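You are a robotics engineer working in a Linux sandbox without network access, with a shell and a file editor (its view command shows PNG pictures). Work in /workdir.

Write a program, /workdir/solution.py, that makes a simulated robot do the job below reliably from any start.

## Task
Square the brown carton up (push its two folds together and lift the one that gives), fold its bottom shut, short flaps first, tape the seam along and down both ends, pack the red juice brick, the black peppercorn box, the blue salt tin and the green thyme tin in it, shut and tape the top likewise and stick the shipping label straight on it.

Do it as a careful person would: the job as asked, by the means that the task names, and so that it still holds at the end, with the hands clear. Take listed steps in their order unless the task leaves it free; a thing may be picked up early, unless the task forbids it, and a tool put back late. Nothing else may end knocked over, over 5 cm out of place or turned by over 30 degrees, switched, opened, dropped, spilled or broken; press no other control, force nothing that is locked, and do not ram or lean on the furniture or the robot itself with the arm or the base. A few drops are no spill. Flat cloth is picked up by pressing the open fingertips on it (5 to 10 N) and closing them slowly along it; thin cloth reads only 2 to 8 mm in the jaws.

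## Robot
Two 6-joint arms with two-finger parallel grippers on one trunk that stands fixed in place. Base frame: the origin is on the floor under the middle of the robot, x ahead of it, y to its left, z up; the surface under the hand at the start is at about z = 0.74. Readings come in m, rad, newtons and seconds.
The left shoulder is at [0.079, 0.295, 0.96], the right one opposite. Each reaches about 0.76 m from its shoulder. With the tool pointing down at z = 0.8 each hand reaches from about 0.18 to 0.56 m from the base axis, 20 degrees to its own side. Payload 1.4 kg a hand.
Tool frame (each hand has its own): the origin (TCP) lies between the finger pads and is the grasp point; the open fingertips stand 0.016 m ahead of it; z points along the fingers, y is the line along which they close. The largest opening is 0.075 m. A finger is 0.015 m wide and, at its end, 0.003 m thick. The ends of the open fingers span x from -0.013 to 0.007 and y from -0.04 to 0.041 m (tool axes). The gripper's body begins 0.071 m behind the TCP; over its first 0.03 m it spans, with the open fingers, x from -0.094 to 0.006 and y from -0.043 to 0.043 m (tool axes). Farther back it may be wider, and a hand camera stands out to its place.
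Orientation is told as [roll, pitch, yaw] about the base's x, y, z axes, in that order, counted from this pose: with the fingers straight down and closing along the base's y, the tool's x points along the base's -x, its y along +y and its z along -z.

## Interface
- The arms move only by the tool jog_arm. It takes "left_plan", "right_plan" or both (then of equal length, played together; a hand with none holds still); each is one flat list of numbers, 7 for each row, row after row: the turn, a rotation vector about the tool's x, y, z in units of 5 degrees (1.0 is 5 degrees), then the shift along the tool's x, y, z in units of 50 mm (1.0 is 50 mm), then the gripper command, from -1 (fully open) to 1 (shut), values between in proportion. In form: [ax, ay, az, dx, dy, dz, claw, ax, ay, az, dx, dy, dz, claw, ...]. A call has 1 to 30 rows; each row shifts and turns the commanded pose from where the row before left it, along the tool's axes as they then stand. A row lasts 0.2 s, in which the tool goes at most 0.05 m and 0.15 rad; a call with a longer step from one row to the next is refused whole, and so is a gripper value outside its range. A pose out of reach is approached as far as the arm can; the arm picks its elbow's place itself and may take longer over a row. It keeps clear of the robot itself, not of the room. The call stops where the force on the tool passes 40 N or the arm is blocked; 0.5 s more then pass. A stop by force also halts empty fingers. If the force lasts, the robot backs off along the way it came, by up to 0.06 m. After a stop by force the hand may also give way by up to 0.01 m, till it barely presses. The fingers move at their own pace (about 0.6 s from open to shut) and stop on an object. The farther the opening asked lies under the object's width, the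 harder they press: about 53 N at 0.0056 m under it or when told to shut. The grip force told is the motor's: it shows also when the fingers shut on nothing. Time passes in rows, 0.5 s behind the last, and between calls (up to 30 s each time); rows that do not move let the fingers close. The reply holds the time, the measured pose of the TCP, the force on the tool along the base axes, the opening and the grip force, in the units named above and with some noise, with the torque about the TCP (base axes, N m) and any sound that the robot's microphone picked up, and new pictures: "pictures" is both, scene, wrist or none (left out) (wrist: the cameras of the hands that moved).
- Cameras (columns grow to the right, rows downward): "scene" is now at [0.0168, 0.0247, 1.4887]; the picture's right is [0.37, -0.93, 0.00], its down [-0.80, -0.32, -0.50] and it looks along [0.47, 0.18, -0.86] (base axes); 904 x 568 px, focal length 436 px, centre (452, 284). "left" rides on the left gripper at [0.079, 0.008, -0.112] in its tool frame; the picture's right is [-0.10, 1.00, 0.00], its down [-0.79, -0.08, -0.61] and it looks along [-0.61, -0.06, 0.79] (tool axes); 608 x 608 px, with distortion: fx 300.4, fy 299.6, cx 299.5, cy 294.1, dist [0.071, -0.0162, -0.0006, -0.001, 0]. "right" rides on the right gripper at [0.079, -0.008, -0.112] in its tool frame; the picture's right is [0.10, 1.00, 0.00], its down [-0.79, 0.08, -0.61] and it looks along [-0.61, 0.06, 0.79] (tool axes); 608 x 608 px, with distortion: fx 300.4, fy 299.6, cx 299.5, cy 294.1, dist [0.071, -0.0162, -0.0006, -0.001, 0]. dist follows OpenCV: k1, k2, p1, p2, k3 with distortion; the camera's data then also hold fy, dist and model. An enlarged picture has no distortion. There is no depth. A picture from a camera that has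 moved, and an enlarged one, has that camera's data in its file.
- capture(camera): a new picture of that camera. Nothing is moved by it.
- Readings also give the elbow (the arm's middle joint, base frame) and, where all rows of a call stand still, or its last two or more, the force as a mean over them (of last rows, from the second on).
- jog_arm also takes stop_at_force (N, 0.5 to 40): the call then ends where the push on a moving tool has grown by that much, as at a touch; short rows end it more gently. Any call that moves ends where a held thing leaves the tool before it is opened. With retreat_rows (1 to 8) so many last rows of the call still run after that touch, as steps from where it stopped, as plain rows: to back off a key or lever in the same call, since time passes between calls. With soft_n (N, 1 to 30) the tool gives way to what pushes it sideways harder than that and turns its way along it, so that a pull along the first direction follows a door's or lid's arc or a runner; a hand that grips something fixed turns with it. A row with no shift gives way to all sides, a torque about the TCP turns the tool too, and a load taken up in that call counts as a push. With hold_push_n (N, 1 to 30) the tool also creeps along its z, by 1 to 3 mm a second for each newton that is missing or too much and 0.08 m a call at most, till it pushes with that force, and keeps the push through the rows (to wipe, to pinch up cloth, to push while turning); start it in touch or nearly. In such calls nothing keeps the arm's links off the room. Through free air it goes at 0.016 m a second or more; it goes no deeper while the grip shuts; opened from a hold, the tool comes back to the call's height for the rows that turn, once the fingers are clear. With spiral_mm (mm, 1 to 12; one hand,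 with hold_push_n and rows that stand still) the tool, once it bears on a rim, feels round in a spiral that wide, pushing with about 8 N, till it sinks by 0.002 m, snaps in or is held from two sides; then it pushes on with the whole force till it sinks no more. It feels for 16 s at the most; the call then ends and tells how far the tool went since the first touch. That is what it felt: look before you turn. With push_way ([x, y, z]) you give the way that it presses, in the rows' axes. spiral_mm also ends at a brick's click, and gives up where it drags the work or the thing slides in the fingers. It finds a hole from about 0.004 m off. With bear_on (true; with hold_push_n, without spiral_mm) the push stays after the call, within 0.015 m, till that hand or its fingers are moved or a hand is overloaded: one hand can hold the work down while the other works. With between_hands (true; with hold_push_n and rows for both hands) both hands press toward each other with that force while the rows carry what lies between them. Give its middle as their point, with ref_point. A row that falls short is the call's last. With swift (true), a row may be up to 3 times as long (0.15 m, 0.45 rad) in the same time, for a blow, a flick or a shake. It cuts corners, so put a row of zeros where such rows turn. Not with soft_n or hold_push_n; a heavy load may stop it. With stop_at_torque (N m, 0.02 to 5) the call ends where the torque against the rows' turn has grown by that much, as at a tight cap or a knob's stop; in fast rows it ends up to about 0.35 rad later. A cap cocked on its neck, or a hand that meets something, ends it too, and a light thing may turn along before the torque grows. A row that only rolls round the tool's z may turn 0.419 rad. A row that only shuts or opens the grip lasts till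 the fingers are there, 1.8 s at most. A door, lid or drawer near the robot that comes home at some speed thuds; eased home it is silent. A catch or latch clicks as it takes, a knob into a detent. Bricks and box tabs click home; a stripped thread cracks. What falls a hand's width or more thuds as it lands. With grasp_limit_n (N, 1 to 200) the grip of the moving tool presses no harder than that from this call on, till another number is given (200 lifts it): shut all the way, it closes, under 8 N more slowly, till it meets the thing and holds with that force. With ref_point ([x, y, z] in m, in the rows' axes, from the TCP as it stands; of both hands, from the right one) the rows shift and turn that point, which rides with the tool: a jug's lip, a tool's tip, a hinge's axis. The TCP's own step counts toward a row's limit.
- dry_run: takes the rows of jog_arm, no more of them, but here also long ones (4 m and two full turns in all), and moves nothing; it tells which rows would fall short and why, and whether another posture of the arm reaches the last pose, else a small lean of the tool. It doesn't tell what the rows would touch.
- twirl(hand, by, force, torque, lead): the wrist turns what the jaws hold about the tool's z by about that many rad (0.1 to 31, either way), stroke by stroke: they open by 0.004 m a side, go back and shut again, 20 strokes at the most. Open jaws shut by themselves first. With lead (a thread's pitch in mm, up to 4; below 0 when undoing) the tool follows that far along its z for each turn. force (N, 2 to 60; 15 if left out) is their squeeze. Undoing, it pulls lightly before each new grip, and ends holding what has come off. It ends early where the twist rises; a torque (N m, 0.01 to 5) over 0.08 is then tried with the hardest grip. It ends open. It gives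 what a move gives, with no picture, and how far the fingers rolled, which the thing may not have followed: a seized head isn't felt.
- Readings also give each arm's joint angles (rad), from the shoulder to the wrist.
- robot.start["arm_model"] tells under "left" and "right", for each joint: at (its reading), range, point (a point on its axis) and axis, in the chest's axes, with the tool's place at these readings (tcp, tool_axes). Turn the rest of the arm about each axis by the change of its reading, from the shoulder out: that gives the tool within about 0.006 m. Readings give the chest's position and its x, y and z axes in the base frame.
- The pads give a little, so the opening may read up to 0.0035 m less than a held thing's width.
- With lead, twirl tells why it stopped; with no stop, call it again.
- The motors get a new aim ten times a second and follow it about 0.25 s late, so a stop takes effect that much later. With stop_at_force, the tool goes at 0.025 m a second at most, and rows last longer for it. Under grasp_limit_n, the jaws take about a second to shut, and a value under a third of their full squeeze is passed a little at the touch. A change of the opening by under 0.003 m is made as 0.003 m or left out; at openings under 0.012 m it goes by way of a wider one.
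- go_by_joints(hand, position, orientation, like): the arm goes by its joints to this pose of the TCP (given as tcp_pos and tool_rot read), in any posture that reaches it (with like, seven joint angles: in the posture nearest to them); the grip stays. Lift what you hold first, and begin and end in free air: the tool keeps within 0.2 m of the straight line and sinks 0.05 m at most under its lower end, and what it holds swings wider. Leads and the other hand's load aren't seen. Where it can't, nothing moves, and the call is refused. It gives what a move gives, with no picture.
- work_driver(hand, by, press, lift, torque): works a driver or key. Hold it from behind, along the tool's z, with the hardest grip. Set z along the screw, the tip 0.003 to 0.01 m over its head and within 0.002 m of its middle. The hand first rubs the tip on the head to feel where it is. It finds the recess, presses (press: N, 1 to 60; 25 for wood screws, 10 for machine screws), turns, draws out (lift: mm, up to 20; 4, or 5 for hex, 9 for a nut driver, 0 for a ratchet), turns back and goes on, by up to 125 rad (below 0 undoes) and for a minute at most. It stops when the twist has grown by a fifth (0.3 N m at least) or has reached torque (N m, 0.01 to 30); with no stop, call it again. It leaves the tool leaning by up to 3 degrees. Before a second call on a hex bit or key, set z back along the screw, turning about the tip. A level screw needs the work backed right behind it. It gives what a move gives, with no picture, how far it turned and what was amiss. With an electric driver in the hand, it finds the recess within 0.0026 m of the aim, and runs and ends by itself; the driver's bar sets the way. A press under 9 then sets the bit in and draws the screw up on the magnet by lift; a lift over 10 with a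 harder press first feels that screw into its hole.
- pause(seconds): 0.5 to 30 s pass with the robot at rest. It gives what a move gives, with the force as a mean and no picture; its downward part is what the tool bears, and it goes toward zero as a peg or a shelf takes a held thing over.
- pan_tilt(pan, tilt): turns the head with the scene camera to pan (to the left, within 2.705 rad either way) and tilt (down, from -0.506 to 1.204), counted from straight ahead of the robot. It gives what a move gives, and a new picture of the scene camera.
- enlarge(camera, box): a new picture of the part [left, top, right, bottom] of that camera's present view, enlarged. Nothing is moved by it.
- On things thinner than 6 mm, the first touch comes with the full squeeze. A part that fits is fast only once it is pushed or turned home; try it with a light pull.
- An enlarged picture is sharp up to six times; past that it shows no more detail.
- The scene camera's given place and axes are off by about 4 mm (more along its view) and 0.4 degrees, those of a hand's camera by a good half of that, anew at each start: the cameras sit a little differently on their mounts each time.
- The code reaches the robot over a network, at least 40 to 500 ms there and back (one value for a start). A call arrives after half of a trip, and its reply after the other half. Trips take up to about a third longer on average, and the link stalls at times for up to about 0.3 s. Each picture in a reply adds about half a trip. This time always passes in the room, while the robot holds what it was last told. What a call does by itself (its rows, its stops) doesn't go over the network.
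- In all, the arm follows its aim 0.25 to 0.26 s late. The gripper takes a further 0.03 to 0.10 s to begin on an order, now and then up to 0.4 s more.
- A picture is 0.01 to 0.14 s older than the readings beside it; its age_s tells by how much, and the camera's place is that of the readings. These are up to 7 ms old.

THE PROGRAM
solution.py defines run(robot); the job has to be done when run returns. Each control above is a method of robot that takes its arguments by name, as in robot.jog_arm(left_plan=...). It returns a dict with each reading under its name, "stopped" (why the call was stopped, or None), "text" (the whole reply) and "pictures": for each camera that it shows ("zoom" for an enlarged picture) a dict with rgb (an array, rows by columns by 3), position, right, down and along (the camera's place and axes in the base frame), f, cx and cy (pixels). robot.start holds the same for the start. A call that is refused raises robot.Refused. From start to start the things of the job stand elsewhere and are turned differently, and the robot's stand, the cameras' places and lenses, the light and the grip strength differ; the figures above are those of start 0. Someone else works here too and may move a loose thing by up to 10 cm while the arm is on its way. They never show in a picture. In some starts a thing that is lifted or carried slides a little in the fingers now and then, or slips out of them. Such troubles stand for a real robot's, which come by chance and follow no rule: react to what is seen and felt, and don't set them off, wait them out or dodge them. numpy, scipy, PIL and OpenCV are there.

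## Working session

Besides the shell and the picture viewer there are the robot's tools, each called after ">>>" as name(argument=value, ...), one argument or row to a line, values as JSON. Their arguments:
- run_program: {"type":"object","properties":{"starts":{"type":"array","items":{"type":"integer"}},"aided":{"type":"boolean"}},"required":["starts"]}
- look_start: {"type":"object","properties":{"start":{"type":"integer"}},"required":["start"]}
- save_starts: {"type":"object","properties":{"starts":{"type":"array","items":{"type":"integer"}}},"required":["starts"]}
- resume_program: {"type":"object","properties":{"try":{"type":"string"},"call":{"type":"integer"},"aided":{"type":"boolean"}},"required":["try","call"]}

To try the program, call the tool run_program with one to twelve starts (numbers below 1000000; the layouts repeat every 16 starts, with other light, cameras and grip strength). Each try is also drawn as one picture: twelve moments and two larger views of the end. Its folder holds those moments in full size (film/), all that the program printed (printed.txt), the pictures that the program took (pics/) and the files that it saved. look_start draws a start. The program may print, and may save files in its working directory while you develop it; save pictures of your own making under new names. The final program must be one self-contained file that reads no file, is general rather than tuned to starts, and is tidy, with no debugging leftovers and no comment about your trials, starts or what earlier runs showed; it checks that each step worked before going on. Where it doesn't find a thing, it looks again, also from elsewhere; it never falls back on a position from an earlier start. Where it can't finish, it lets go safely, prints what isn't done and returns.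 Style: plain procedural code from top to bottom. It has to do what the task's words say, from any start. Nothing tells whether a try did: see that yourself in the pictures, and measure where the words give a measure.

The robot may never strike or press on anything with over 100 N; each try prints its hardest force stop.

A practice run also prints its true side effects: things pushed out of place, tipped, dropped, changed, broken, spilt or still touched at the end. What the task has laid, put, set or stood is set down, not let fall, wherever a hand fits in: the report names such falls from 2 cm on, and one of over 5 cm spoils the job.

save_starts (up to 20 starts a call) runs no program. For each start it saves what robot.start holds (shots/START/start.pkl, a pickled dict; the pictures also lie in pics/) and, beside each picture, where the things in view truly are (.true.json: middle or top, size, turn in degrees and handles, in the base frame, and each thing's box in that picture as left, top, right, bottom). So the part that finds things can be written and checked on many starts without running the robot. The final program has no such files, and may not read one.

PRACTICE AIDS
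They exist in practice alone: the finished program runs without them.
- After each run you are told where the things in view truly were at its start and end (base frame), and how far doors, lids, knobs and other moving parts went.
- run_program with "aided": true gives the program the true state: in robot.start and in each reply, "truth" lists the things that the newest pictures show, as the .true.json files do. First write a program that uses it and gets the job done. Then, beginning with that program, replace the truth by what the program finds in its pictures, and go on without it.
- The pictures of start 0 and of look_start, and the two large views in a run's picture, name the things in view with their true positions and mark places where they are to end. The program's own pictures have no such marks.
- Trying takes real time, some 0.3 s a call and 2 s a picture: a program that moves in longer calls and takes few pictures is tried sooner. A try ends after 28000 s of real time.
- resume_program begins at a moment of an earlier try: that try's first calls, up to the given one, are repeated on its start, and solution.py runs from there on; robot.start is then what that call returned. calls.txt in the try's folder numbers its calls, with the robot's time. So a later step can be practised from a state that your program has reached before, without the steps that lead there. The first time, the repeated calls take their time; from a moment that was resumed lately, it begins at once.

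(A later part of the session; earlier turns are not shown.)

```bash
cd /workdir && cat job1.py
```

```text
# ---- the carton
def carton_boxes(): return panels(S['K'], S['skew'], S['flaps'])
def set_carton(K, skew, flaps):
    S.update(K=K, skew=skew, flaps=np.array(flaps, float)); S['things']['carton'] = carton_boxes()
def stages(states):
    """The carton's boards, each with a frame for every one of these states."""
    return [(np.array([b[0] for b in same]), same[0][1]) for same in zip(*[panels(*state) for state in states])]
def resting(K, skew, flaps):
    """The carton's frame, moved up or down till its lowest corner is on the table."""
    return shifted(K, (TABLE - min(at(T, CORNERS * half)[:, 2].min() for T, half in panels(K, skew, flaps))) * Z)
def sheet():
    """The frame of the lying carton's front wall: x toward the top flaps, y toward the left fold."""
    K = S['K']; p = at(K, V(np.cos(S['skew']), -np.sin(S['skew']), 0) * WIDTH / 2)
    return frame(rz(heading(K[:3, 2])), V(p[0], p[1], TABLE))
def scene(point, half=None):
    """A picture from the head, turned to the point; with half, enlarged to that many metres round it."""
    pic = look('scene')
    if half is None: return pic
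    u = pixel(pic, point); r = half * pic['M'][0, 0] / norm(point - pic['T'][:3, 3]); h, w = pic['hidden'].shape; r = V(r * w / h, r)
    u = np.clip(u, r, V(w, h) - r)
    return view('scene', call('enlarge', camera='scene', box=[int(a) for a in np.r_[u - r, u + r]])['pictures']['zoom'])
def measure(skew=3 * D, flaps=8 * D, place=0.02, turn=10 * D):
    """Look at the carton where it rests, and fit its place, skew and flaps, each within about that much of what is expected."""
    K, was = S['K'], S['flaps']; pics = [scene(K[:3, 3], 0.2)]
    lying = abs(K[2, 1]) > 0.7
    def state(x):
        a, f = S['skew'] + x[3], was + x[4:].reshape(2, 4); T = frame(rz(x[2]) @ K[:3, :3], K[:3, 3] + V(x[0], x[1], 0))
        if lying: T[2, 3] = TABLE + BOARD + np.sin(a) * WIDTH / 2
        return T, a, f
    spread = np.r_[place, place, turn, skew, np.broadcast_to(flaps, (2, 4)).ravel()]
    fits = [fit_outline(pics, lambda x: panels(*state(x)), V(0, 0, 0, s * skew, *[0] * 8), spread, (48, 32, 16, 8, 5)) for s in (0, -1, 1)]
    x, share = max(fits, key=lambda f: f[1])[:2]
    set_carton(*state(x))
    report('measured %.2f' % share, pics[0])  # dev
    return share
def notch(angle, dip, toward, camera, x=0.0, width=0.032):
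    """The pose in which the open fingertips straddle the lying carton's right fold when its walls stand at this angle."""
    dip = np.clip(angle + 22 * D, dip * D, 68 * D); T = tool(90 - dip / D, toward, camera, 0 * Z); a = max(angle, dip)
    fold = V(x, -LENGTH / 2 - WIDTH * np.cos(angle) - BOARD * np.sin(angle), BOARD + WIDTH * np.sin(angle) - BOARD * np.cos(angle))
    deep = min(width * np.cos(dip) / np.sin(a), (fold[2] + 0.002) / np.sin(dip))
    return shifted(T, fold + deep * V(0, np.cos(a), -np.sin(a)) + np.sign(T[2, 1]) * T[:3, 1] * width / 2)
def lying(C, skew): return flat_frame(*C[:2, 3], heading(C[:3, 0]), skew)
def bend_walls(angle):
    """Push the two folds together, and press the walls on over to this angle, from which they spring back."""
    C = sheet(); A = C[:3, :3]; skew = S['skew']; turn = 100 * D; angles = np.linspace(min(skew, 90 * D), turn, int(max(turn - skew, 0) / (13 * D)) + 2); rest = angle - 44 * D
    lean = lambda a: max(3, a / D - 50); y = LENGTH / 2 + 0.004
    stops = ways(lambda t, x: [tool(lean(skew), t, -90, x, y + 0.011 + z * np.tan(lean(skew) * D), z) for z in (0.06, 0)] + [tool(lean(a), t, -90, x, y, 0.001) for a in angles] + [tool(lean(turn), t, -90, x, y + 0.1, 0.12)],
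                 (-90, -75, -105, -60), (0, -0.015, -0.03))
    folds = ways(lambda *way: [shifted(notch(skew, *way), V(0, -0.045, 0.04))] + [notch(a, *way) for a in [skew, *angles, *np.linspace(turn + 6 * D, angle, 4), angle - 15 * D, angle - 30 * D, rest]],
                 (42, 48, 54, 60), (90, 80, 100, 70, 110), (90, -90))
    def plan(shift):
        G = shifted(C, A @ shift); frames = np.array([C, C] + [G] * (len(angles) + 1))
        yield G, min([clearance(panels(lying(G, a), a)) for a in (skew, 60 * D, turn, angle)] + [inside(at(G, CORNERS * V(0.06, 0.105, 0)))]) / 0.015
        yield pick('left', frames, stops, 0.015, width=0, touch=['table', 'carton'], skip=['arm'], carton=stages([(lying(T, a), a) for T, a in zip(frames, [skew, skew, *angles, turn])]))
        yield pick('right', np.array([*frames] + [G] * 6), folds, 0.015, width=0.032, touch=['table'], skip=['carton', 'arm'])
    shifts = [V(x, y, 0) for x in (0, -0.03, -0.06, 0.03) for y in np.arange(-0.13, 0.02, 0.026)]
    shift, rating = search(lambda s: (r for _, r in plan(s)), shifts, norm(np.array(shifts)))
    G, (above, down, *stop, away), (near, first, *arc) = [p for p, _ in plan(shift)]; P('shift', shift)
    def squeeze(L, R, force, weight, speed=0.08):
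        across = L[:3, 3] - R[:3, 3]; F = force * unit(across)
        play({'left': bear('left', L, -F * V(1, 1, 0) - weight * Z), 'right': bear('right', R, F)}, speed)
        loc(G, round(force, 1))  # dev
        return dot(tip('left') - tip('right') - across, unit(across))
    travel('left', above, 0); go('left', shifted(down, 0.009 * Z)); push('left', down, -4 * Z)
    travel('right', near, 0.032); go('right', shifted(first, -0.03 * A[:, 1]), first, speed=0.06)
    squeeze(shifted(stop[0], -A @ shift), first, 4, 3, 0.03); loose, more = squeeze(stop[0], arc[0], 5, 3, 0.05), 0
    for L, R, a in zip(stop[1:], arc[1:], angles[1:]):
        while squeeze(L, R, min(13, 30 * norm(L[:3, 3] - R[:3, 3]) / np.sin(a)) + more, 3) - loose > 0.003 + 0.012 * np.sin(a):
            more += 2.5
            if more > 8: raise Failed('the walls do not give')
        more = max(0, more - 2.5)
    arc = arc[len(stop):]
    play({'left': bear('left', stop[-1], -2 * A[:, 1]), 'right': bear('right', arc[0], A @ V(0, 2.5, -12))}, 0.08)
    loc(G, 'down')  # dev
    go('left', shifted(stop[-1], A @ V(0, 0.02, 0.02)), away)
    loc(G, 'left off')  # dev
    for T, f in zip(arc[1:], (11, 10, 10, 4, 2, 0)):
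        push('right', T, A @ V(0, 0.2, -1) * f)
        loc(G, np.round(at(inv(G), T[:3, 3]), 3))  # dev
    go('right', shifted(arc[-1], A @ V(0, -0.06, 0.05)))
    set_carton(lying(G, rest), rest, S['flaps'])
def pinch(half, side, slant, along, flip):
    """A pose in a flap's frame with the jaws on its corner, slanted from along the hinge toward the hinge."""
    z = V(-side * np.cos(slant * D), -np.sin(slant * D), 0)
    return frame(axes(z, np.cross(z, Z) * flip), V(side * (half - 0.018 - along), FLAP / 2 - 0.018, 0) + 0.012 * z)
def upper_end(K): return int(K[2, 2] > 0)
def carton_path(K, goal):
    """The carton's frames on its way between two places, just clear of the table, and a rating of the room that it has."""
    shape = S['skew'], S['flaps']
    path = [K] + [shifted(resting(between(K, goal, t), *shape), 0.02 * Z) for t in np.linspace(0, 1, 7)] + [goal]
    return path, min([clearance(panels(T, *shape)) for T in path[2::2]] + [inside(at(goal, CORNERS * V(0.065, 0.04, 0.03)))]) / 0.02
def carry_ways(goal, end):
    """The best pinch of each hand on each flap of one end, for the carton's way to this frame."""
    K = S['K']; skew, flaps = S['skew'], S['flaps']; boards = panels(np.eye(4), skew, flaps); path, room = carton_path(K, goal)
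    frames = np.array([K] + path + [goal]); moving = stages([(T, skew, flaps) for T in frames])
    for k in range(4 + 4 * end, 8 + 4 * end):
        F, half = boards[k]
        def way(*how):
            T = pinch(half[0], *how); back = shifted(T, -0.05 * T[:3, 2])
            return F @ np.array([back] + [T] * len(path) + [back])
        options = ways(way, (1, -1), (45, 60, 30, 75, 15, 90, 0, 105, -15), (0, 0.025, 0.05), (1, -1))
        for hand in HANDS:
            poses, rating = pick(hand, frames, options, 0.012, width=0.03, skip=['arm'], carton=moving[:k] + moving[k + 1:])
            yield min(room, rating) - 0.1 * (flaps[end, k % 4] > -20 * D), hand, k, poses
def move_carton(goals, prices, end):
    """Pinch a flap of one end, and carry the carton to one of these frames."""
    goal, rating = search(lambda G: [max(w[0] for w in carry_ways(G, end))], goals, prices)
    rating, hand, k, (near, grip, *way, down, off) = max(carry_ways(goal, end), key=lambda w: w[0])
    P('move', hand, k, np.round(goal[:3, 3], 3), heading(goal[:3, 0]) / D, rating)  # dev
    travel(hand, near, 0.04); go(hand, grip, speed=0.06); servo(hand, grip); jaws(hand, 0)
    loc(np.eye(4), 'pinched')  # dev
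    for T in way:
        go(hand, T)
        loc(np.eye(4), 'carry')  # dev
    go(hand, down, speed=0.05); servo(hand, down); jaws(hand, 0.03)
    loc(np.eye(4), 'down')  # dev
    go(hand, off, speed=0.06); set_carton(goal, S['skew'], S['flaps'])
    return hand
def standing(x, y, turn, end):
    """The frame of the carton standing with this end up."""
    return resting(frame(rz(turn) @ rx(np.pi * (1 - end)), V(x, y, 1)), S['skew'], S['flaps'])
def hinge(K, i, way=1):
    """The frame at the middle of an upper flap's hinge: z up, and x inward, or outward for the other way."""
    T, half = panels(K, S['skew'])[i]
    return frame(rz(heading(-way * T[:3, 2])), T[:3, 3] + half[1] * Z)
def on_flap(angle, pitch, roll, camera, side, r, width):
    """The pose, in a hinge's frame, in which the outer finger's pad bears on the flap at this angle; the fingers lean inward by pitch, along the hinge by roll."""
    R = ry(-pitch * D) @ rx(roll * D) @ aim_axes(0, 0, camera * D)
    return frame(R, r * V(np.sin(angle), 0, np.cos(angle)) + BOARD / 2 * V(-np.cos(angle), 0, np.sin(angle)) + side * Y + np.sign(R[0, 1]) * R[:, 1] * width / 2)
def turned(flaps, end, angles):
    flaps = flaps.copy()
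    for i, a in angles.items(): flaps[end, i] = a
    return flaps
def sweep(hand, K, i, states, width, r, pitches, rolls, sides, other=None, away=V(-0.04, 0, 0.07), sense=1):
    """The best way for this hand's outer pad to follow an upper flap through these states of the flaps, and its rating."""
    angles = [sense * f[upper_end(K), i] for f in states]
    def way(pitch, roll, side, camera):
        T = [on_flap(a, p, roll, camera, side, r, width) for a, p in zip(angles, np.linspace(*pitch, len(angles)))]
        return [shifted(T[0], V(-0.03, 0, 0.015))] + T + [shifted(T[-1], away)]
    moving = stages([(K, S['skew'], f) for f in [states[0], *states, states[-1]]])
    return pick(hand, hinge(K, i, sense), ways(way, pitches, rolls, sides, (90, -90)), 0.008, width=width, touch=['carton'], tips=12, skip=['arm'] * (other is None), carton=moving,
                other=None if other is None else ik(OTHER[hand], other)[0])
def sides(K, flaps): return sorted(flaps, key=lambda i: -hinge(K, i)[1, 3])
def states(flaps, end, which, *rows): return [turned(flaps, end, dict(zip(which, np.array(row) * D))) for row in rows]
def follow(K, jobs, steps, hold=None, sense=1):
    """Let each hand lead its flap through these states; a job is the flap, the way, the jaws' opening and the force."""
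    end = upper_end(K)
    for k, f in enumerate(steps):
        aims = {}
        for hand, (i, W, width, force) in jobs.items():
            H = hinge(K, i, sense); F = H[:3, :3] @ V(np.cos(f[end, i]), 0, -sense * np.sin(f[end, i])) * min(force, 1 + 2 * k)
            aims[hand] = bear(hand, W[k + 1], F, -np.sign(W[k + 1][:3, 1] @ H[:3, 0]) * Y * width / 2)
            if hold is not None: aims[OTHER[hand]] = bear(OTHER[hand], hold, -F * V(1, 1, 0) - 7 * Z)
        play(aims, 0.07)
        loc(K, 'fold')  # dev
        if max(norm(felt(hand)) for hand in jobs) > 16: raise Failed('a flap is stuck')
def ends(K): return sorted((1, 3), key=lambda i: hinge(K, i)[0, 3])
ROLLS = (0, 15, -15, 30, -30, 45, -45)
def crease_ways(K, flaps):
    end = upper_end(K); near, far = ends(K); side = (2 * end - 1) * 0.09 * (np.pi / 2 - S['skew'])
    steps = [turned(flaps, end, {i: flaps[end, i] + t * (85 * D - flaps[end, i]) for i in (near, far)}) for t in np.linspace(0, 1, 6)]
    R, rating = sweep('right', K, far, steps, 0.03, 0.058, [(p, q) for p in (15, 0, -15, -30) for q in (15, 0)], ROLLS, [side]); yield R, rating, steps
    L, rating = sweep('left', K, near, steps, 0.03, 0.058, [(p, p) for p in (40, 50, 30)], ROLLS, [side], R[-3:-1]); yield L, rating, steps
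def crease_short_flaps():
    """Push both short flaps in at once, which also holds the carton square."""
    K = S['K']; end = upper_end(K); near, far = ends(K); (R, _, steps), (L, _, _) = crease_ways(K, S['flaps'])
    travel('right', R[0], 0.03); travel('left', L[0], 0.03)
    follow(K, {'left': (near, L, 0.03, 5), 'right': (far, R, 0.03, 5)}, steps)
    play({'left': bear('left', L[[-3, -4, -1]]), 'right': bear('right', R[[-3, -4, -1]])}, 0.08)
    set_carton(K, 87 * D, turned(steps[-1], end, {near: 48 * D, far: 48 * D}))
def locking_ways(K, flaps):
    end = upper_end(K); near, far = ends(K); long = sides(K, (0, 2))[0]; a, b = flaps[end, [near, far]] / D
    steps = states(flaps, end, (near, far), (a, b), (65, b + 3), (80, b + 10), (92, 68), (92, 82), (92, 92))
    way = np.sign(hinge(K, far)[:3, 1] @ hinge(K, long)[:3, 0])
    R, rating = sweep('right', K, far, steps, 0.075, 0.067, [(p, 0) for p in (0, -15)], -way * V(20, 25, 15, 10), [way * 0.025], away=0.1 * Z); yield R, rating, steps
    L, rating = sweep('left', K, near, steps, 0.03, 0.05, [(p, p) for p in (45, 55, 35)], ROLLS, way * V(0.012, 0.022), R[-3:-1]); yield L, rating, steps
    steps = [turned(steps[-1], end, {long: a}) for a in np.linspace(flaps[end, long], 75 * D, 7)]
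    L, rating = sweep('left', K, long, steps, 0.035, 0.055, [(p, p) for p in (45, 55, 35, 20)], ROLLS, (0, 0.015, -0.015), R[-2]); yield L, rating, steps
def lock_short_flaps():
    """Hold both short flaps down with the right hand's open fingers, and fold a long flap over them."""
    K = S['K']; end = upper_end(K); near, far = ends(K); long = sides(K, (0, 2))[0]
    (R, _, short), (L, _, _), (M, _, first) = locking_ways(K, S['flaps'])
    travel('right', R[0], 0.075); travel('left', L[0], 0.03); servo('right', shifted(R[1], hinge(K, far)[:3, :3] @ V(-0.008, 0, 0.008)))
    follow(K, {'left': (near, L, 0.03, 5), 'right': (far, R, 0.075, 3)}, short)
    push('right', R[-2], -7 * Z); go('left', L[-1]); set_carton(K, S['skew'], first[0])
    loc(K, 'held')  # dev
    call('capture', camera='right')  # dev
    travel('left', M[0], 0.035); follow(K, {'left': (long, M, 0.035, 5)}, first, R[-2])
    go('right', R[-1]); park('right'); H = hinge(K, long)[:3, :3]
    push('left', shifted(M[-2], H @ V(0.002, 0, -0.016)), -8 * Z)
    loc(K, 'over')  # dev
    go('left', M[-2], M[-3], M[-1])
    set_carton(K, S['skew'], turned(short[-1], end, {long: 40 * D, near: 86 * D, far: 86 * D}))
def shutting_ways(K, flaps):
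    end = upper_end(K); left, right = sides(K, (0, 2))
    steps = [turned(flaps, end, {left: a}) for a in np.linspace(flaps[end, left], 90 * D, 4)]
    L, rating = sweep('left', K, left, steps, 0.02, 0.05, [(p, 10) for p in (25, 10)], (0, 12, -12, 24, -24), (0, -0.02, 0.02, -0.04, 0.04)); yield L, rating, steps
    steps = [turned(steps[-1], end, {right: a}) for a in np.linspace(flaps[end, right], 90 * D, 7)]
    R, rating = sweep('right', K, right, steps, 0.03, 0.052, [(p, p) for p in (45, 55, 35)], ROLLS, (0, 0.015, -0.015, 0.03, -0.03), L[-2]); yield R, rating, steps
def shut_long_flaps():
    """Hold the carton by the long flap that is down, and fold the other."""
    K = S['K']; end = upper_end(K); left, right = sides(K, (0, 2)); (L, _, first), (R, _, second) = shutting_ways(K, S['flaps'])
    travel('left', L[0], 0.02); follow(K, {'left': (left, L, 0.02, 7)}, first); set_carton(K, S['skew'], second[0])
    travel('right', R[0], 0.03); follow(K, {'right': (right, R, 0.03, 6)}, second, L[-2])
    go('right', R[-3], R[-4], R[-1]); go('left', L[-3], L[-4], L[-1])
    set_carton(K, S['skew'], turned(second[-1], end, {left: 45 * D, right: 45 * D}))
def clasp(side, way, along):
    """A pose in the carton's frame with the open fingertips on a long wall; the fingers slant a little toward a heading in that wall."""
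    z = V(np.cos(way * D), 0, np.sin(way * D)) * np.sin(14 * D) - side * np.cos(14 * D) * Y
    return frame(axes(z, side * Y), V(along, side * (WIDTH / 2 + BOARD + 0.001), 0.01))
def tipping_ways(x, y, turn):
    """The carton's way to this place, and on over its far end; and each hand's best clasp for that."""
    K = S['K']; ahead = np.sign(K[0, 0]); square = frame(rz(turn - heading(ahead * K[:3, 0])) @ K[:3, :3], V(x, y, K[2, 3]))
    path, room = carton_path(square, resting(square @ frame(ry(-ahead * 90 * D), 0 * Z), S['skew'], S['flaps'])); yield path[-1], room
    for hand, side in zip(HANDS, np.sign(K[1, 1]) * V(1, -1)):
        def way(heading):
            T = clasp(side, heading, -0.03 * ahead); back = shifted(T, side * 0.03 * Y); W = [G @ T for G in path]
            return [frame(W[0][:3, :3], at(K, p[:3, 3])) for p in (back, T)] + W + [path[-1] @ back]
        yield pick(hand, np.eye(4), ways(way, range(0, 360, 10)), 0.012, width=0.04, skip=['arm', 'carton'])
def tip_over():
    """Take the carton between both hands by its long walls, and lay it on its far end."""
    places = list(itertools.product(np.arange(0.37, 0.52, 0.03), (0, 0.02, -0.02), V(0, 3, -3, 6, -6) * D))
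    spot, rating = search(lambda p: (r for _, r in tipping_ways(*p)), places, [norm(V(x - 0.43, y)) + abs(t) / 2 for x, y, t in places])
    goal, L, R = [p for p, _ in tipping_ways(*spot)]; P('tip', spot, rating)
    def hold(k, force, speed=0.08):
        F = force * unit((L[k] - R[k])[:3, 3]); play({'left': bear('left', L[k], -F), 'right': bear('right', R[k], F)}, speed)
        loc(np.eye(4), k)  # dev
    travel('left', L[0], 0.04); travel('right', R[0], 0.04)
    for hand, W in zip(HANDS, (L, R)): servo(hand, between(W[0], W[1], 0.5))
    hold(1, 5, 0.03); hold(2, 6, 0.04); hold(2, 9)
    if abs(norm(tip('left') - tip('right')) - WIDTH - 2 * BOARD) > 0.015: raise Failed('the carton is not between the hands')
    for k in range(3, len(L) - 1): hold(k, 9)
    hold(-2, 0, 0.03); play({'left': bear('left', L[-1]), 'right': bear('right', R[-1])}, 0.06)
    set_carton(goal, S['skew'], S['flaps'])
```

```bash
cd /workdir && cat tape1.py pack1.py label1.py x16.py x17.py; cat gun0.py; cat mk.py o.py
```

```text
# ---- taping
END = LENGTH / 2 + BOARD
def seam(K):
    """The frame on the middle of the upper seam: x along it toward the robot, z up."""
    return frame(rz(heading(-np.sign(K[0, 0]) * K[:3, 0])), K[:3, 3] + (HEIGHT / 2 + BOARD) * Z)
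def gun_pose(p, tilt):
    """The hand's pose in the seam's frame, with the gun's roller at this place and its handle tilted forward."""
    R = ry(tilt * D) @ np.column_stack([-Z, -X, Y])
    return frame(R, p - R @ ROLLER) @ S['grip']
def roller(H): return at(inv(H) @ pose('right') @ inv(S['grip']), ROLLER)
def press_roller(H, p, tilt, force, hold):
    """Bring the roller to this place with this force, while the left hand holds the carton against it; gives the force still wanting."""
    F = H[:3, :3] @ force; point = at(inv(S['grip']), ROLLER); aims = {'right': bear('right', H @ gun_pose(p, tilt), F, point)}
    if hold is not None: aims['left'] = bear('left', hold, -0.8 * F * V(1, 1, 0) - 16 * Z)
    r = play(aims, 0.05)
    P('  roller', np.round(roller(H), 3), np.round(p, 3), round(tilt), np.round(force, 1), np.round(H[:3, :3].T @ felt('right', point), 1), 'L', np.round(at(inv(H), tip('left')), 3), re.findall('heard.*', r['text'])); show()  # dev
def wanting(H, error):
    """The force that moves the roller by this much."""
    J = H[:3, :3].T @ jacobian('right', joints('right'), at(inv(S['grip']), ROLLER))[:3]
    return np.linalg.solve(J / STIFF @ J.T, error)
def roll(H, into, step, goal, tilt, hold):
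    """Roll along a face of the carton in steps, keeping to the seam's line, till the roller has come as far as goal."""
    start = roller(H); way = unit(step); force = 6 * into + V(0.7, 0, 2) * way; free = 1 - np.abs(into)
    for _ in range(30):
        left = goal - dot(roller(H), way)
        if left < 0.003: return
        p = roller(H) * V(1, 0, 1) + way * min(left, norm(step)); press_roller(H, p, tilt(p), force, hold)
        if dot(roller(H) - start, into) > 0.02: raise Failed('the roller has run off the carton')
        force = 6 * into + free * np.clip(force + V(0.6, 0.4, 0.6) * wanting(H, free * (p - roller(H))), V(-3, -2, -5), V(3, 2, 5))
    raise Failed('the roller is stuck')
def hover(H, p, tilt, hold, near):
    """Bring the roller to this place through the air."""
    force = 0 * Z
    for _ in range(5):
        press_roller(H, p, tilt, force, hold)
        if (np.abs(p - roller(H)) < near).all(): return force
        force = force + 0.8 * wanting(H, p - roller(H))
    return force
def top_hold(hand, H, other, places):
    """The best way for this hand to press its open fingertips on the shut end, clear of the other arm in these poses."""
    options = ways(lambda x, y, lean, toward, camera: [tool(lean, toward, camera, x, y, z) for z in (0.04, 0)], places, (0, 0.02, -0.02), (15, 20, 8), range(90, 271, 30), (180, 0))
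    return pick(hand, H, options, 0.02, width=0.05, touch=['carton'], other=ik(OTHER[hand], np.array(other))[0])
def both_flaps(angle, x, lean, width):
    """The pose, in the seam's frame, in which the open fingertips bear on both long flaps at this angle."""
    return tool(lean, 180, 180, x, 0, (WIDTH - width) / 2 / np.tan(angle))
def hold_long_flaps(H):
    """Catch both long flaps with the left hand's open fingers, and press them shut."""
    K = S['K']; end = upper_end(K); first = np.clip(S['flaps'][end, [0, 2]].min(), 35 * D, 70 * D); T = H @ both_flaps(first, 0.07, 22, 0.075)
    travel('left', shifted(T, 0.035 * Z), 0.075); servo('left', shifted(T, 0.022 * Z))
    for a, width, force in ((first, 0.075, 2), ((first + 70 * D) / 2, 0.064, 6), (72 * D, 0.05, 10), (90 * D, 0.044, 16)):
        T = H @ both_flaps(a, 0.07, 22, width); push('left', T, -force * Z, widths={'left': width})
        loc(H, round(a / D))  # dev
    if at(inv(H), tip('left'))[2] > 0.008: raise Failed('the long flaps do not shut')
    set_carton(K, S['skew'], turned(S['flaps'], end, {i: 90 * D for i in range(4)}))
    return T
def lift_off(hand, T, away=0.06 * Z): push(hand, T, 0 * Z, 0.1); go(hand, shifted(T, away))
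def tape():
    """Roll the gun up the far wall, along the seam and down the near wall, and cut the tape."""
    H = seam(S['K']); A = H[:3, :3]; hold = hold_long_flaps(H); p = V(-END - 0.012, 0, -0.047); upright = lambda p: 3; S['heard'] = ''
    travel('right', H @ gun_pose(p - 0.035 * X, 3), speed=0.15); servo('right', H @ gun_pose(p - 0.012 * X, 3))
    press_roller(H, p, 3, 6 * X, hold); roll(H, X, 0.008 * Z, -0.014, upright, hold); far = roller(H)[0]; near = far + 2 * END + 0.022
    press_roller(H, roller(H), 3, 0.5 * X + 1.5 * Z, hold); hover(H, V(far, 0, 0.022), 3, hold, V(0.02, 0.02, 0.005))
    force = hover(H, V(far + 0.022, 0, 0.02), 3, hold, V(0.005, 0.006, 0.01)); press_roller(H, V(far + 0.022, 0, 0.011), 3, force * X - 6 * Z, hold)
    if roller(H)[2] < -0.003: raise Failed('the roller has missed the top')
    roll(H, -Z, 0.014 * X, far + 0.06, upright, hold); press_roller(H, roller(H), 3, -8 * Z, None); lift_off('left', hold, A @ V(0.02, 0, 0.06)); park('left')
    roll(H, -Z, 0.014 * X, near - 0.028, lambda p: np.interp(p[0], (-0.04, END - 0.02), (3, 52)), None); top = roller(H)[2]
    (above, hold), _ = top_hold('left', H, [H @ gun_pose(V(near, 0, z), t) for z, t in ((0.012, 52), (-0.055, 52), (-0.055, 30))], (-0.04, -0.02, -0.06))
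    travel('left', above, 0.05); go('left', hold); push('left', hold, -16 * Z)
    hover(H, V(near, 0, top), 52, hold, V(0.004, 0.01, 0.01)); hover(H, V(near, 0, top - 0.026), 52, hold, V(0.008, 0.005, 0.005))
    press_roller(H, V(near - 0.004, 0, top - 0.026), 52, -6 * X, hold); roll(H, -X, -0.009 * Z, 0.063 - top, lambda p: 52, hold); p = roller(H)
    P(S['heard'])  # dev
    whole = 'snap' not in S['heard'] and S['heard'].count('rip') >= 8; S['heard'] = ''
    for tilt in (44, 36, 29, 22):
        press_roller(H, p, tilt, -4 * X, hold)
        if 'snap' in S['heard']: break
    press_roller(H, p + 0.03 * X, tilt, 0 * X, hold); go('right', H @ gun_pose(p + V(0.03, 0, 0.1), tilt)); lift_off('left', hold)
    return whole
def peek(hand, point, way, d=0.22):  # dev
    Q = S['rng'].uniform(LOW + V(0.9, 0.9, 0.6, 0.1, 0.1, 0.1), HIGH - V(0.9, 0.3, 0.3, 0.1, 0.1, 0.1), (300000, 6))
    T = fk(hand, Q) @ S['mount'][hand]; v = point - T[:, :3, 3]; r = norm(v); v = unit(v)
    ok = (abs(r - d) < 0.06) & (dot(v, T[:, :3, 2]) > np.cos(25 * D)) & (dot(v, T[:, :3, 1]) < 0.1); Q, v = Q[ok], v[ok]
    ok = gap(hand, Q) > 0.04; Q, v = Q[ok], v[ok]
    travel(hand, Q[dot(v, unit(way)).argmax()]); zoom(hand, point, 150)
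# ---- packing
FLOOR = TABLE + 2 * BOARD + 0.001
SLOTS = {'red juice brick': (-0.05, 0.034), 'black peppercorn box': (-0.05, -0.034), 'blue salt tin': (0.035, 0.034), 'green thyme tin': (0.035, -0.034)}
def bending_ways(K, flaps, i, angle):
    boards = panels(K, S['skew'], flaps); F, half = boards.pop(8 + (i + 2) % 4); sense = np.sign(angle)
    steps = [turned(flaps, 1, {i: a}) for a in np.linspace(flaps[1, i], angle * D, 9)]
    def way(*how):
        T = pinch(half[0], *how)
        return [shifted(T, -0.05 * T[:3, 2]), T]
    R, rating = pick('right', F, ways(way, (1, -1), (120, 105, 135), half[0] - V(0.012, 0.027), (1, -1)), 0.012, width=0.03, skip=['arm'], carton=boards); yield R, rating, steps
    pitches = [(p, q) for p in (55, 45) for q in (40, 50)] if sense > 0 else [(p, q) for p in (0, -10, -20, -30) for q in (-20, -30)]
    L, rating = sweep('left', K, i, steps, 0.02, 0.058, pitches, ROLLS, (0, -0.02, 0.02), R, V(-0.04, 0, 0.13) if i % 2 else V(0, 0, 0.09), sense); yield L, rating, steps
def bend_flap(i, angle):
    """Hold the carton by the opposite top flap, and bend this one to this angle, from which it springs back."""
    K = S['K']; ((above, hold), _, steps), (L, _, _) = bending_ways(K, S['flaps'], i, angle)
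    travel('right', above, 0.03); go('right', hold, speed=0.06); servo('right', hold); jaws('right', 0)
    travel('left', L[0], 0.02); follow(K, {'left': (i, L, 0.02, 5 if i % 2 else 7)}, steps, hold, np.sign(angle))
    go('left', L[-3], L[-4], L[-5], L[-1]); push('right', hold, 0 * Z); jaws('right', 0.03); go('right', above)
    set_carton(K, S['skew'], turned(steps[-1], 1, {i: min(angle, 0) / 2 * D}))
def item_grip(half, lean, turn):
    """The hand's pose in an item's frame: the jaws close along its y, on its upper part."""
    return frame(rz(turn * D), 0 * Z) @ tool(lean, 0, 180, (half[0] - half[1]) * 0.5, 0, half[2] - 0.02)
def item_balls(half): return np.column_stack([np.vstack([CORNERS, CORNERS[::2] * V(1, 0, 1), CORNERS[::2] * V(0, 1, 1)]) * (half - 0.006), np.full(16, 0.006)])
def packing_ways(name, lean):
    """The best way to take this item with the fingers leaning so far, and to set it into the carton."""
    G, half = S['things'][name][0]; width = min(2 * half[1] + 0.022, 0.075); K = S['K']; grip = item_grip(half, lean, 0)
    turns = range(0, 360, 20) if abs(half[0] - half[1]) < 0.001 else (0, 180)
    yield pick('left', G, ways(lambda t: [shifted(item_grip(half, lean, t), z * Z) for z in (0.07, 0)], turns), 0.008, width=width, skip=[name])
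    def way(tilt, pitch, turn, du):
        T = frame(rx(tilt * D) @ ry(pitch * D) @ rz(turn * D), V(*SLOTS[name], FLOOR - TABLE + half[2] + 0.015) + du * X) @ grip; entry = tool(15, 0, 180, -0.06, 0, 0.215)
        over = shifted(T, V(0, -T[1, 2] * 0.03, 0.04))
        return [entry, tool(15, 0, 180, -0.02, 0, 0.16), between(tool(15, 0, 180, -0.02, 0, 0.16), over, 0.6), over, T]
    carry('left', inv(grip), item_balls(half))
    best = pick('left', place(*K[:2, 3], heading(np.sign(K[0, 0]) * K[:3, 0])), ways(way, np.sign(SLOTS[name][1]) * V(12, 17, 22), (0, 6, -6, 12), (0, 10, -10), (0, 0.006, -0.006)), 0.01, width=2 * half[1] + 0.008, skip=[name])
    carry('left', None, None); yield best
def pack(name):
    """Take an item gently with the left hand, and set it down in its corner of the carton."""
    lean, rating = search(lambda a: (r for _, r in packing_ways(name, a)), (0, 8, 15, 22), (0, 0.01, 0.02, 0.03))
    (above, grip), way = [p for p, _ in packing_ways(name, lean)]; G, half = S['things'][name][0]; held = inv(item_grip(half, lean, 0))
    travel('left', above, min(2 * half[1] + 0.022, 0.075)); servo('left', shifted(grip, 0.03 * Z)); go('left', grip, speed=0.06); servo('left', grip)
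    jaws('left', 0, grasp_limit_n=10)
    if abs(opening('left') - 2 * half[1]) > 0.008: raise Failed('the %s is not in the hand' % name)
    del S['things'][name]; carry('left', held, item_balls(half)); S['load']['left'] = Z, 0 * Z
    go('left', above); travel('left', way[0], speed=0.15); go('left', way[1]); servo('left', way[1], 1); go('left', *way[2:4], speed=0.08); servo('left', way[3])
    go('left', shifted(way[4], -0.008 * Z), speed=0.05); S['load']['left'] = None
    loc(np.eye(4), name)  # dev
    jaws('left', 2 * half[1] + 0.01, grasp_limit_n=200); carry('left', None, None); T = way[4] @ held
    S['things'][name] = [box(frame(rz(heading(T[:3, 0])), V(*T[:2, 3], FLOOR + half[2])), *2 * half)]
    go('left', *way[::-1])
    P('   item', TR[name], np.round(S['things'][name][0][0][:3, 3], 3))  # dev
# ---- the label
LABEL = V(0.114, 0.076)
def label_grip(lean, camera, x=0.0, z=0.0):
    """A pose in the label's frame with the jaws on its near end."""
    return tool(lean, 0, camera, 0.016 - LABEL[0] / 2 + x, 0, z)
def label_spot(K):
    """The frame that the label is to have on the front top flap."""
    return frame(rz(heading(np.sign(K[0, 0]) * K[:3, 0])), at(K, 0, -0.032, HEIGHT / 2 + BOARD))
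def label_ways(K):
    free = LABEL[0] - 0.016
    for camera in (90, -90):
        take = pick('left', S['label'], ways(lambda lean: [label_grip(lean, camera, *p) for p in ((-0.045, 0), (0, 0), (-0.005, 0.03), (-0.03, 0.09))], (70, 65, 60)), 0.01, width=0.03, touch=['feeder'])
        lay = pick('left', label_spot(K), ways(lambda lean: [label_grip(lean, camera, free - np.sqrt(free ** 2 - min(z, 0.05) ** 2), z) for z in (0.075, 0.05, 0.035, 0.02, 0.006)] + [label_grip(lean, camera, -0.04, 0.015)], (62, 56, 50)), 0.006, width=0, touch=['carton'])
        yield min(take[1], lay[1]), take[0], lay[0]
def stick_label():
    K = S['K']; T = label_spot(K); rating, (near, grip, *lift), (above, *lay, off) = max(label_ways(K), key=lambda w: w[0])
    travel('left', near, 0.03); servo('left', near); go('left', grip, speed=0.05); servo('left', grip); jaws('left', 0); lab('shut')
    go('left', *lift, speed=0.06); lab('lifted'); carry('left', np.eye(4), np.array([(x, 0, z, 0.03) for x in (-0.015, 0.015) for z in (0.04, 0.07)]))
    travel('left', above, speed=0.15); carry('left', None, None); servo('left', above); lab('above'); scene(T[:3, 3], 0.15); look('left')
    for G in lay: go('left', G, speed=0.04); lab('lay')
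    servo('left', lay[-1]); lab('laid'); scene(T[:3, 3], 0.15); look('left'); S['lay'] = lay[-1], off; mark('laid')
def press_label():
    K = S['K']; T = label_spot(K); lay, off = S['lay']
    options = ways(lambda lean, toward, camera: [tool(lean, toward, camera, 0.035, 0, z) for z in (0.04, 0)], (15, 8), range(0, 360, 30), range(0, 360, 30))
    (above, hold), rating = pick('right', T, options, 0.015, width=0.03, touch=['carton'])
    travel('right', above, 0.03); servo('right', shifted(hold, 0.012 * Z)); push('right', hold, -6 * Z); lab('held')
    play({'left': bear('left', shifted(lay, 0.004 * Z))}, widths={'left': 0.014}); lab('open'); look('left'); go('left', off, speed=0.04); lab('off'); look('left')
    park('left'); lift_off('right', hold); park('right'); lab('free'); scene(T[:3, 3], 0.15); mark('loose')
def lab(tag):  # dev
    T = label_spot(S['K']); t = truth().get('shipping label')
    P('   label', tag, t and (np.round(at(inv(T), t['centre']), 3), round(t['yaw'] + 90 - heading(T[:3, 0]) / D), t['tilt'], t['foot_top_z']), 'tip', np.round(at(inv(T), tip('left')), 3), np.round(felt('left'), 1), opening('left'))
def run(robot):
    st=prepare(robot);T=lambda *a:V([0.1]*4,a)*D
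    if st=='packed':
        for n in SLOTS: del S['things'][n]
        set_carton(S['K'],S['skew'],turned(S['flaps'],1,{0:0,2:0}))
        bend_flap(sides(S["K"],(0,2))[0],-85);park('left');park('right');measure(1*D,T(8,5,8,2));mark('wide');st='wide'
    if st=='wide':
        bend_flap(ends(S["K"])[0],55);park('left');park('right');measure(1*D,T(5,2,5,2));mark('unspread');st='unspread'
    if st=='unspread':
        crease_short_flaps();park('left');park('right');measure(1*D,T(3,12,3,12));mark('creased2');st='creased2'
    if st=='creased2':
        lock_short_flaps();park('left');f=np.full(4,1.);f[sides(S['K'],(0,2))[0]]=10;measure(1*D,T(*f));mark('locked2');st='locked2'
    if st=='locked2':
        shut_long_flaps();park('left');park('right');measure(1*D,T(8,1,8,1));mark('shut2');st='shut2'
    if st=='shut2':
        take_gun(1);P('whole',tape());park('left');put_gun(gun_at(0.535,-0.269,72*D));park('right');measure(1*D,1*D);mark('taped2')
def run(robot):
    st=prepare(robot)
    if st=='taped2':
        t=TR['shipping label'];S['label']=frame(rz((t['yaw']+90)*D),t['centre']);S['things']['feeder']=S['things'].pop('label feeder');del S['things']['label']
        stick_label();st='laid'
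    if st=='laid':
        press_label()
# ---- the tape gun
def gun_boxes(G): return [box(shifted(G, G[:3, :3] @ middle), *size) for middle, size in (((0.0345, 0.0075, 0), (0.11, 0.11, 0.058)), ((0.12, -0.03, 0), (0.07, 0.065, 0.058)), ((-0.09, -0.017, 0), (0.13, 0.024, 0.034)))]
def set_gun(G): S['gun'] = G; S['things']['gun'] = gun_boxes(G)
def gun_at(x, y, turn): return frame(rz(turn), V(x, y, TABLE + 0.029))
def gun_grip(taping):
    """The hand's pose in the gun's frame; for taping, the camera is on the roller's side."""
    z = V(np.sin(15 * D * taping), 0, -np.cos(15 * D * taping))
    return frame(axes(z, X if taping else -X), V(-0.05, -0.017, 0) + z * 0.018)
def take_gun(taping):
    S['grip'] = grip = gun_grip(taping); T = S['gun'] @ grip
    travel('right', shifted(T, 0.07 * Z), 0.06); go('right', T); servo('right', T); jaws('right', 0)
    if not 0.015 < opening('right') < 0.028: raise Failed('the gun is not in the hand')
    del S['things']['gun']; carry('right', inv(grip), GUN_BALLS); S['load']['right'] = 3.8 * Z, at(inv(grip), 0.02, -0.005, 0)
    go('right', shifted(T, 0.08 * Z))
    gun('lifted')  # dev
def put_gun(G):
    T = G @ S['grip']; travel('right', shifted(T, 0.08 * Z), speed=0.15); go('right', shifted(T, 0.01 * Z)); servo('right', shifted(T, 0.004 * Z))
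    S['load']['right'] = None; go('right', T, speed=0.05); jaws('right', 0.06); carry('right', None, None); set_gun(G); go('right', shifted(T, 0.08 * Z))
    gun('put')  # dev
def gun(tag):  # dev
    g=truth().get('red tape gun');G=pose('right')@inv(S['grip']);E=inv(G)
    P('   gun',tag,g and g['centre'],'off',(np.round(at(E,g['centre'])*1e3),g['yaw'],g['tilt']) if g else None,'| model',round(heading(G[:3,0])/D),round(np.arccos(G[2,2])/D),'beta',round(np.arcsin(G[2,1])/D),'roller',np.round(at(G,ROLLER),3),'F',np.round(felt('right',at(inv(S['grip']),ROLLER)),1),'o',opening('right'))
import sys,pickle,base64,zlib,glob
files=[a for a in sys.argv[1:] if a.endswith('.py')];rest=[a for a in sys.argv[1:] if not a.endswith('.py')]
src=''.join(open(f).read() for f in files)
if rest:
    d=glob.glob('runs/'+rest[0]+'*')[0];m=pickle.load(open(d+'/marks.pkl','rb'))[rest[1]]
    src+='\nSTATE=%r\n'%((rest[1],base64.b64encode(zlib.compress(m))),);print(d,'call',pickle.loads(m)[0]['n'])
open('solution.py','w').write(src)
# offline helper: from o import *; load('082_start10','surveyed'); p=pic(file)
import json,glob,time,sys,pickle,re
for f in sorted(glob.glob('src/*.py')): exec(compile(open(f).read(),f,'exec'),globals())
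def P(*a): print(*a)
def load(run,name):
    s,t=pickle.loads(pickle.load(open(sorted(glob.glob('runs/'+run+'*'))[0]+'/marks.pkl','rb'))[name]);S.update(s);TR.clear();TR.update(t)
def joints(h): return S['aim'][h]
def pic(f):
    p=json.load(open(f[:-4]+'.json'));p={k:(np.array(v) if isinstance(v,list) else v) for k,v in p.items()};p['rgb']=cv2.imread(f)[:,:,::-1].copy();p=picture(p)
    if 'zoom' in f or 'scene' in f: p['T']=p['T']@nudge(S.get('head',np.zeros(6)))
    return p
```

```bash
cd /workdir && ls runs | tail -12; for d in runs/061* runs/062* runs/040*; do echo $d; grep -B7 -m1 'gun lifted' $d/log.txt | cut -c1-220; done; tail -32 runs/084_start16/log.txt | cut -c1-200
```

```text
083_start2
083_start3
083_start4
083_start6
083_start7
083_start8
083_start9
084_start16
084_start19
084_start20
084_start23
084_start31
runs/061_start6
runs/062_start6
runs/040_start6
  at gun 0.92 [ 0.448 -0.326  0.769] 10 err [3 3 0] 0.4
STEP carry_gun 101 155
  search 1 price 0.02
#102 t=157.6 r p=[ 0.4039 -0.3555  0.837 ] F=[-0.1  0.1 -3.1] o=0.0550
  at gun 0.87 [ 0.448 -0.325  0.769] 10 err [3 4 0] 0.2
#104 t=159.4 r p=[ 0.4022 -0.3501  0.79  ] F=[-0.2  0.3 -2.6] o=0.0550
#105 t=160.3 r p=[ 0.4021 -0.3502  0.7901] F=[-0.3  0.5 -2.1] o=0.0550
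#106 t=161.8 r p=[ 0.4049 -0.3517  0.7666] F=[ 0.4 -0.4 -9.1] o=0.0550
#107 t=162.7 r p=[ 0.4046 -0.3516  0.7655] F=[  0.5  -0.8 -13.3] o=0.0550
#108 t=163.6 r p=[ 0.4046 -0.3517  0.7657] F=[  0.5  -1.  -13.4] o=0.0550
TROUBLE the hand does not get down on the gun
#109 t=164.5 r p=[ 0.4035 -0.3521  0.7665] F=[ 0.3  0.1 -0.6] o=0.0669
  chose right [1, 0.3] 0.0166 {'gun': ((0.017), 0)}
#110 t=166.4 r p=[ 0.4005 -0.3518  0.8193] F=[0.4 0.2 3.8] o=0.0669
#111 t=168.7 r p=[ 0.3208 -0.3788  1.1334] F=[-1.8  0.3  1.8] o=0.0669
  at gun 0.91 [ 0.448 -0.325  0.769] 10 err [3 3 0] 1.3
STEP carry_gun 112 169
  search 1 price 0.02
#113 t=171.4 r p=[ 0.4044 -0.353   0.8354] F=[-0.1  0.1 -2.3] o=0.0550
  at gun 0.87 [ 0.448 -0.325  0.769] 10 err [3 3 0] 1.3
#115 t=173.2 r p=[ 0.4021 -0.3509  0.7921] F=[-0.   0.1 -3.1] o=0.0550
#116 t=174.1 r p=[ 0.4016 -0.3508  0.7907] F=[ 0.   0.3 -2.9] o=0.0550
#117 t=175.6 r p=[ 0.4015 -0.3524  0.7632] F=[ 0.3 -0.4 -7. ] o=0.0547
#118 t=176.5 r p=[ 0.3996 -0.3507  0.7606] F=[  0.7  -0.6 -10.6] o=0.0550
#119 t=177.4 r p=[ 0.3975 -0.3509  0.7588] F=[ 1.  -0.6 -9.6] o=0.0550
TROUBLE the hand does not get down on the gun
#120 t=178.8 r p=[ 0.3975 -0.3512  0.7597] F=[ 0.  -0.  -0.5] o=0.0669
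  chose right [0, 0.3] 0.0175 {'gun': ((0.018), 0)}
#121 t=180.7 r p=[ 0.393  -0.3512  0.8122] F=[0.6 0.3 4.1] o=0.0669
#122 t=183.0 r p=[ 0.3194 -0.3802  1.1346] F=[-1.2  0.   1.2] o=0.0669
  at gun 0.92 [ 0.448 -0.325  0.769] 10 err [3 3 0] 1.2
FAILED the hand does not get down on the gun
```

```bash
cd /workdir; ls runs/084_start16 runs/084_start16/pics | tail -30
```

```text
096_zoom.json
096_zoom.png
097_scene.json
097_scene.png
098_zoom.json
098_zoom.png
099_scene.json
099_scene.png
100_zoom.json
100_zoom.png
101_scene.json
101_scene.png
102_zoom.json
102_zoom.png
103_scene.json
103_scene.png
104_zoom.json
104_zoom.png
107_right.json
107_right.png
118_zoom.json
118_zoom.png
120_right.json
120_right.png
131_zoom.json
131_zoom.png
133_right.json
133_right.png
143_zoom.json
143_zoom.png
```

```bash
cd /workdir && grep -l 'gun lifted' runs/*/log.txt runs/*/printed.txt 2>/dev/null | tail; for d in runs/077* runs/060* runs/058*; do echo $d; grep -B6 -m1 'gun lifted' $d/log.txt | cut -c1-220; done; ls runs/084_start16/*.jpg | tail -5
```

```text
runs/019_start6/log.txt
runs/056_start6/log.txt
runs/076_start6/log.txt
runs/077_start6/log.txt
runs/077_start6
#547 t=882.9 r p=[ 0.5292 -0.3196  0.8236] F=[ 0.5  0.8 -0.8] o=0.0596
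#548 t=884.4 r p=[ 0.5345 -0.3211  0.7578] F=[ 0.4  1.3 -1.9] o=0.0596
#549 t=885.3 r p=[ 0.5307 -0.3183  0.7494] F=[ 0.1  1.1 -1.1] o=0.0596
#550 t=886.3 r p=[ 0.5308 -0.3172  0.7501] F=[-0.3  0.8 -0.4] o=0.0596
#551 t=887.4 r p=[ 0.5315 -0.3166  0.7507] F=[-0.1  0.6 -0.8] o=0.0218
#552 t=889.3 r p=[ 0.5296 -0.3164  0.8179] F=[-1.5 -2.   4.2] o=0.0218
   gun lifted [0.525, -0.273, 0.834] off (array([-6.,  1., -2.]), 72.0, 1) | model 72 1 beta 1 roller [ 0.62  -0.15   0.835] F [-1.7 -2.6  1.6] o 0.0218
runs/060_start6
runs/058_start6
runs/084_start16/fit_101_gun.jpg
runs/084_start16/fit_103_gun.jpg
runs/084_start16/fit_112_gun.jpg
runs/084_start16/fit_114_gun.jpg
runs/084_start16/fit_123_gun.jpg
```

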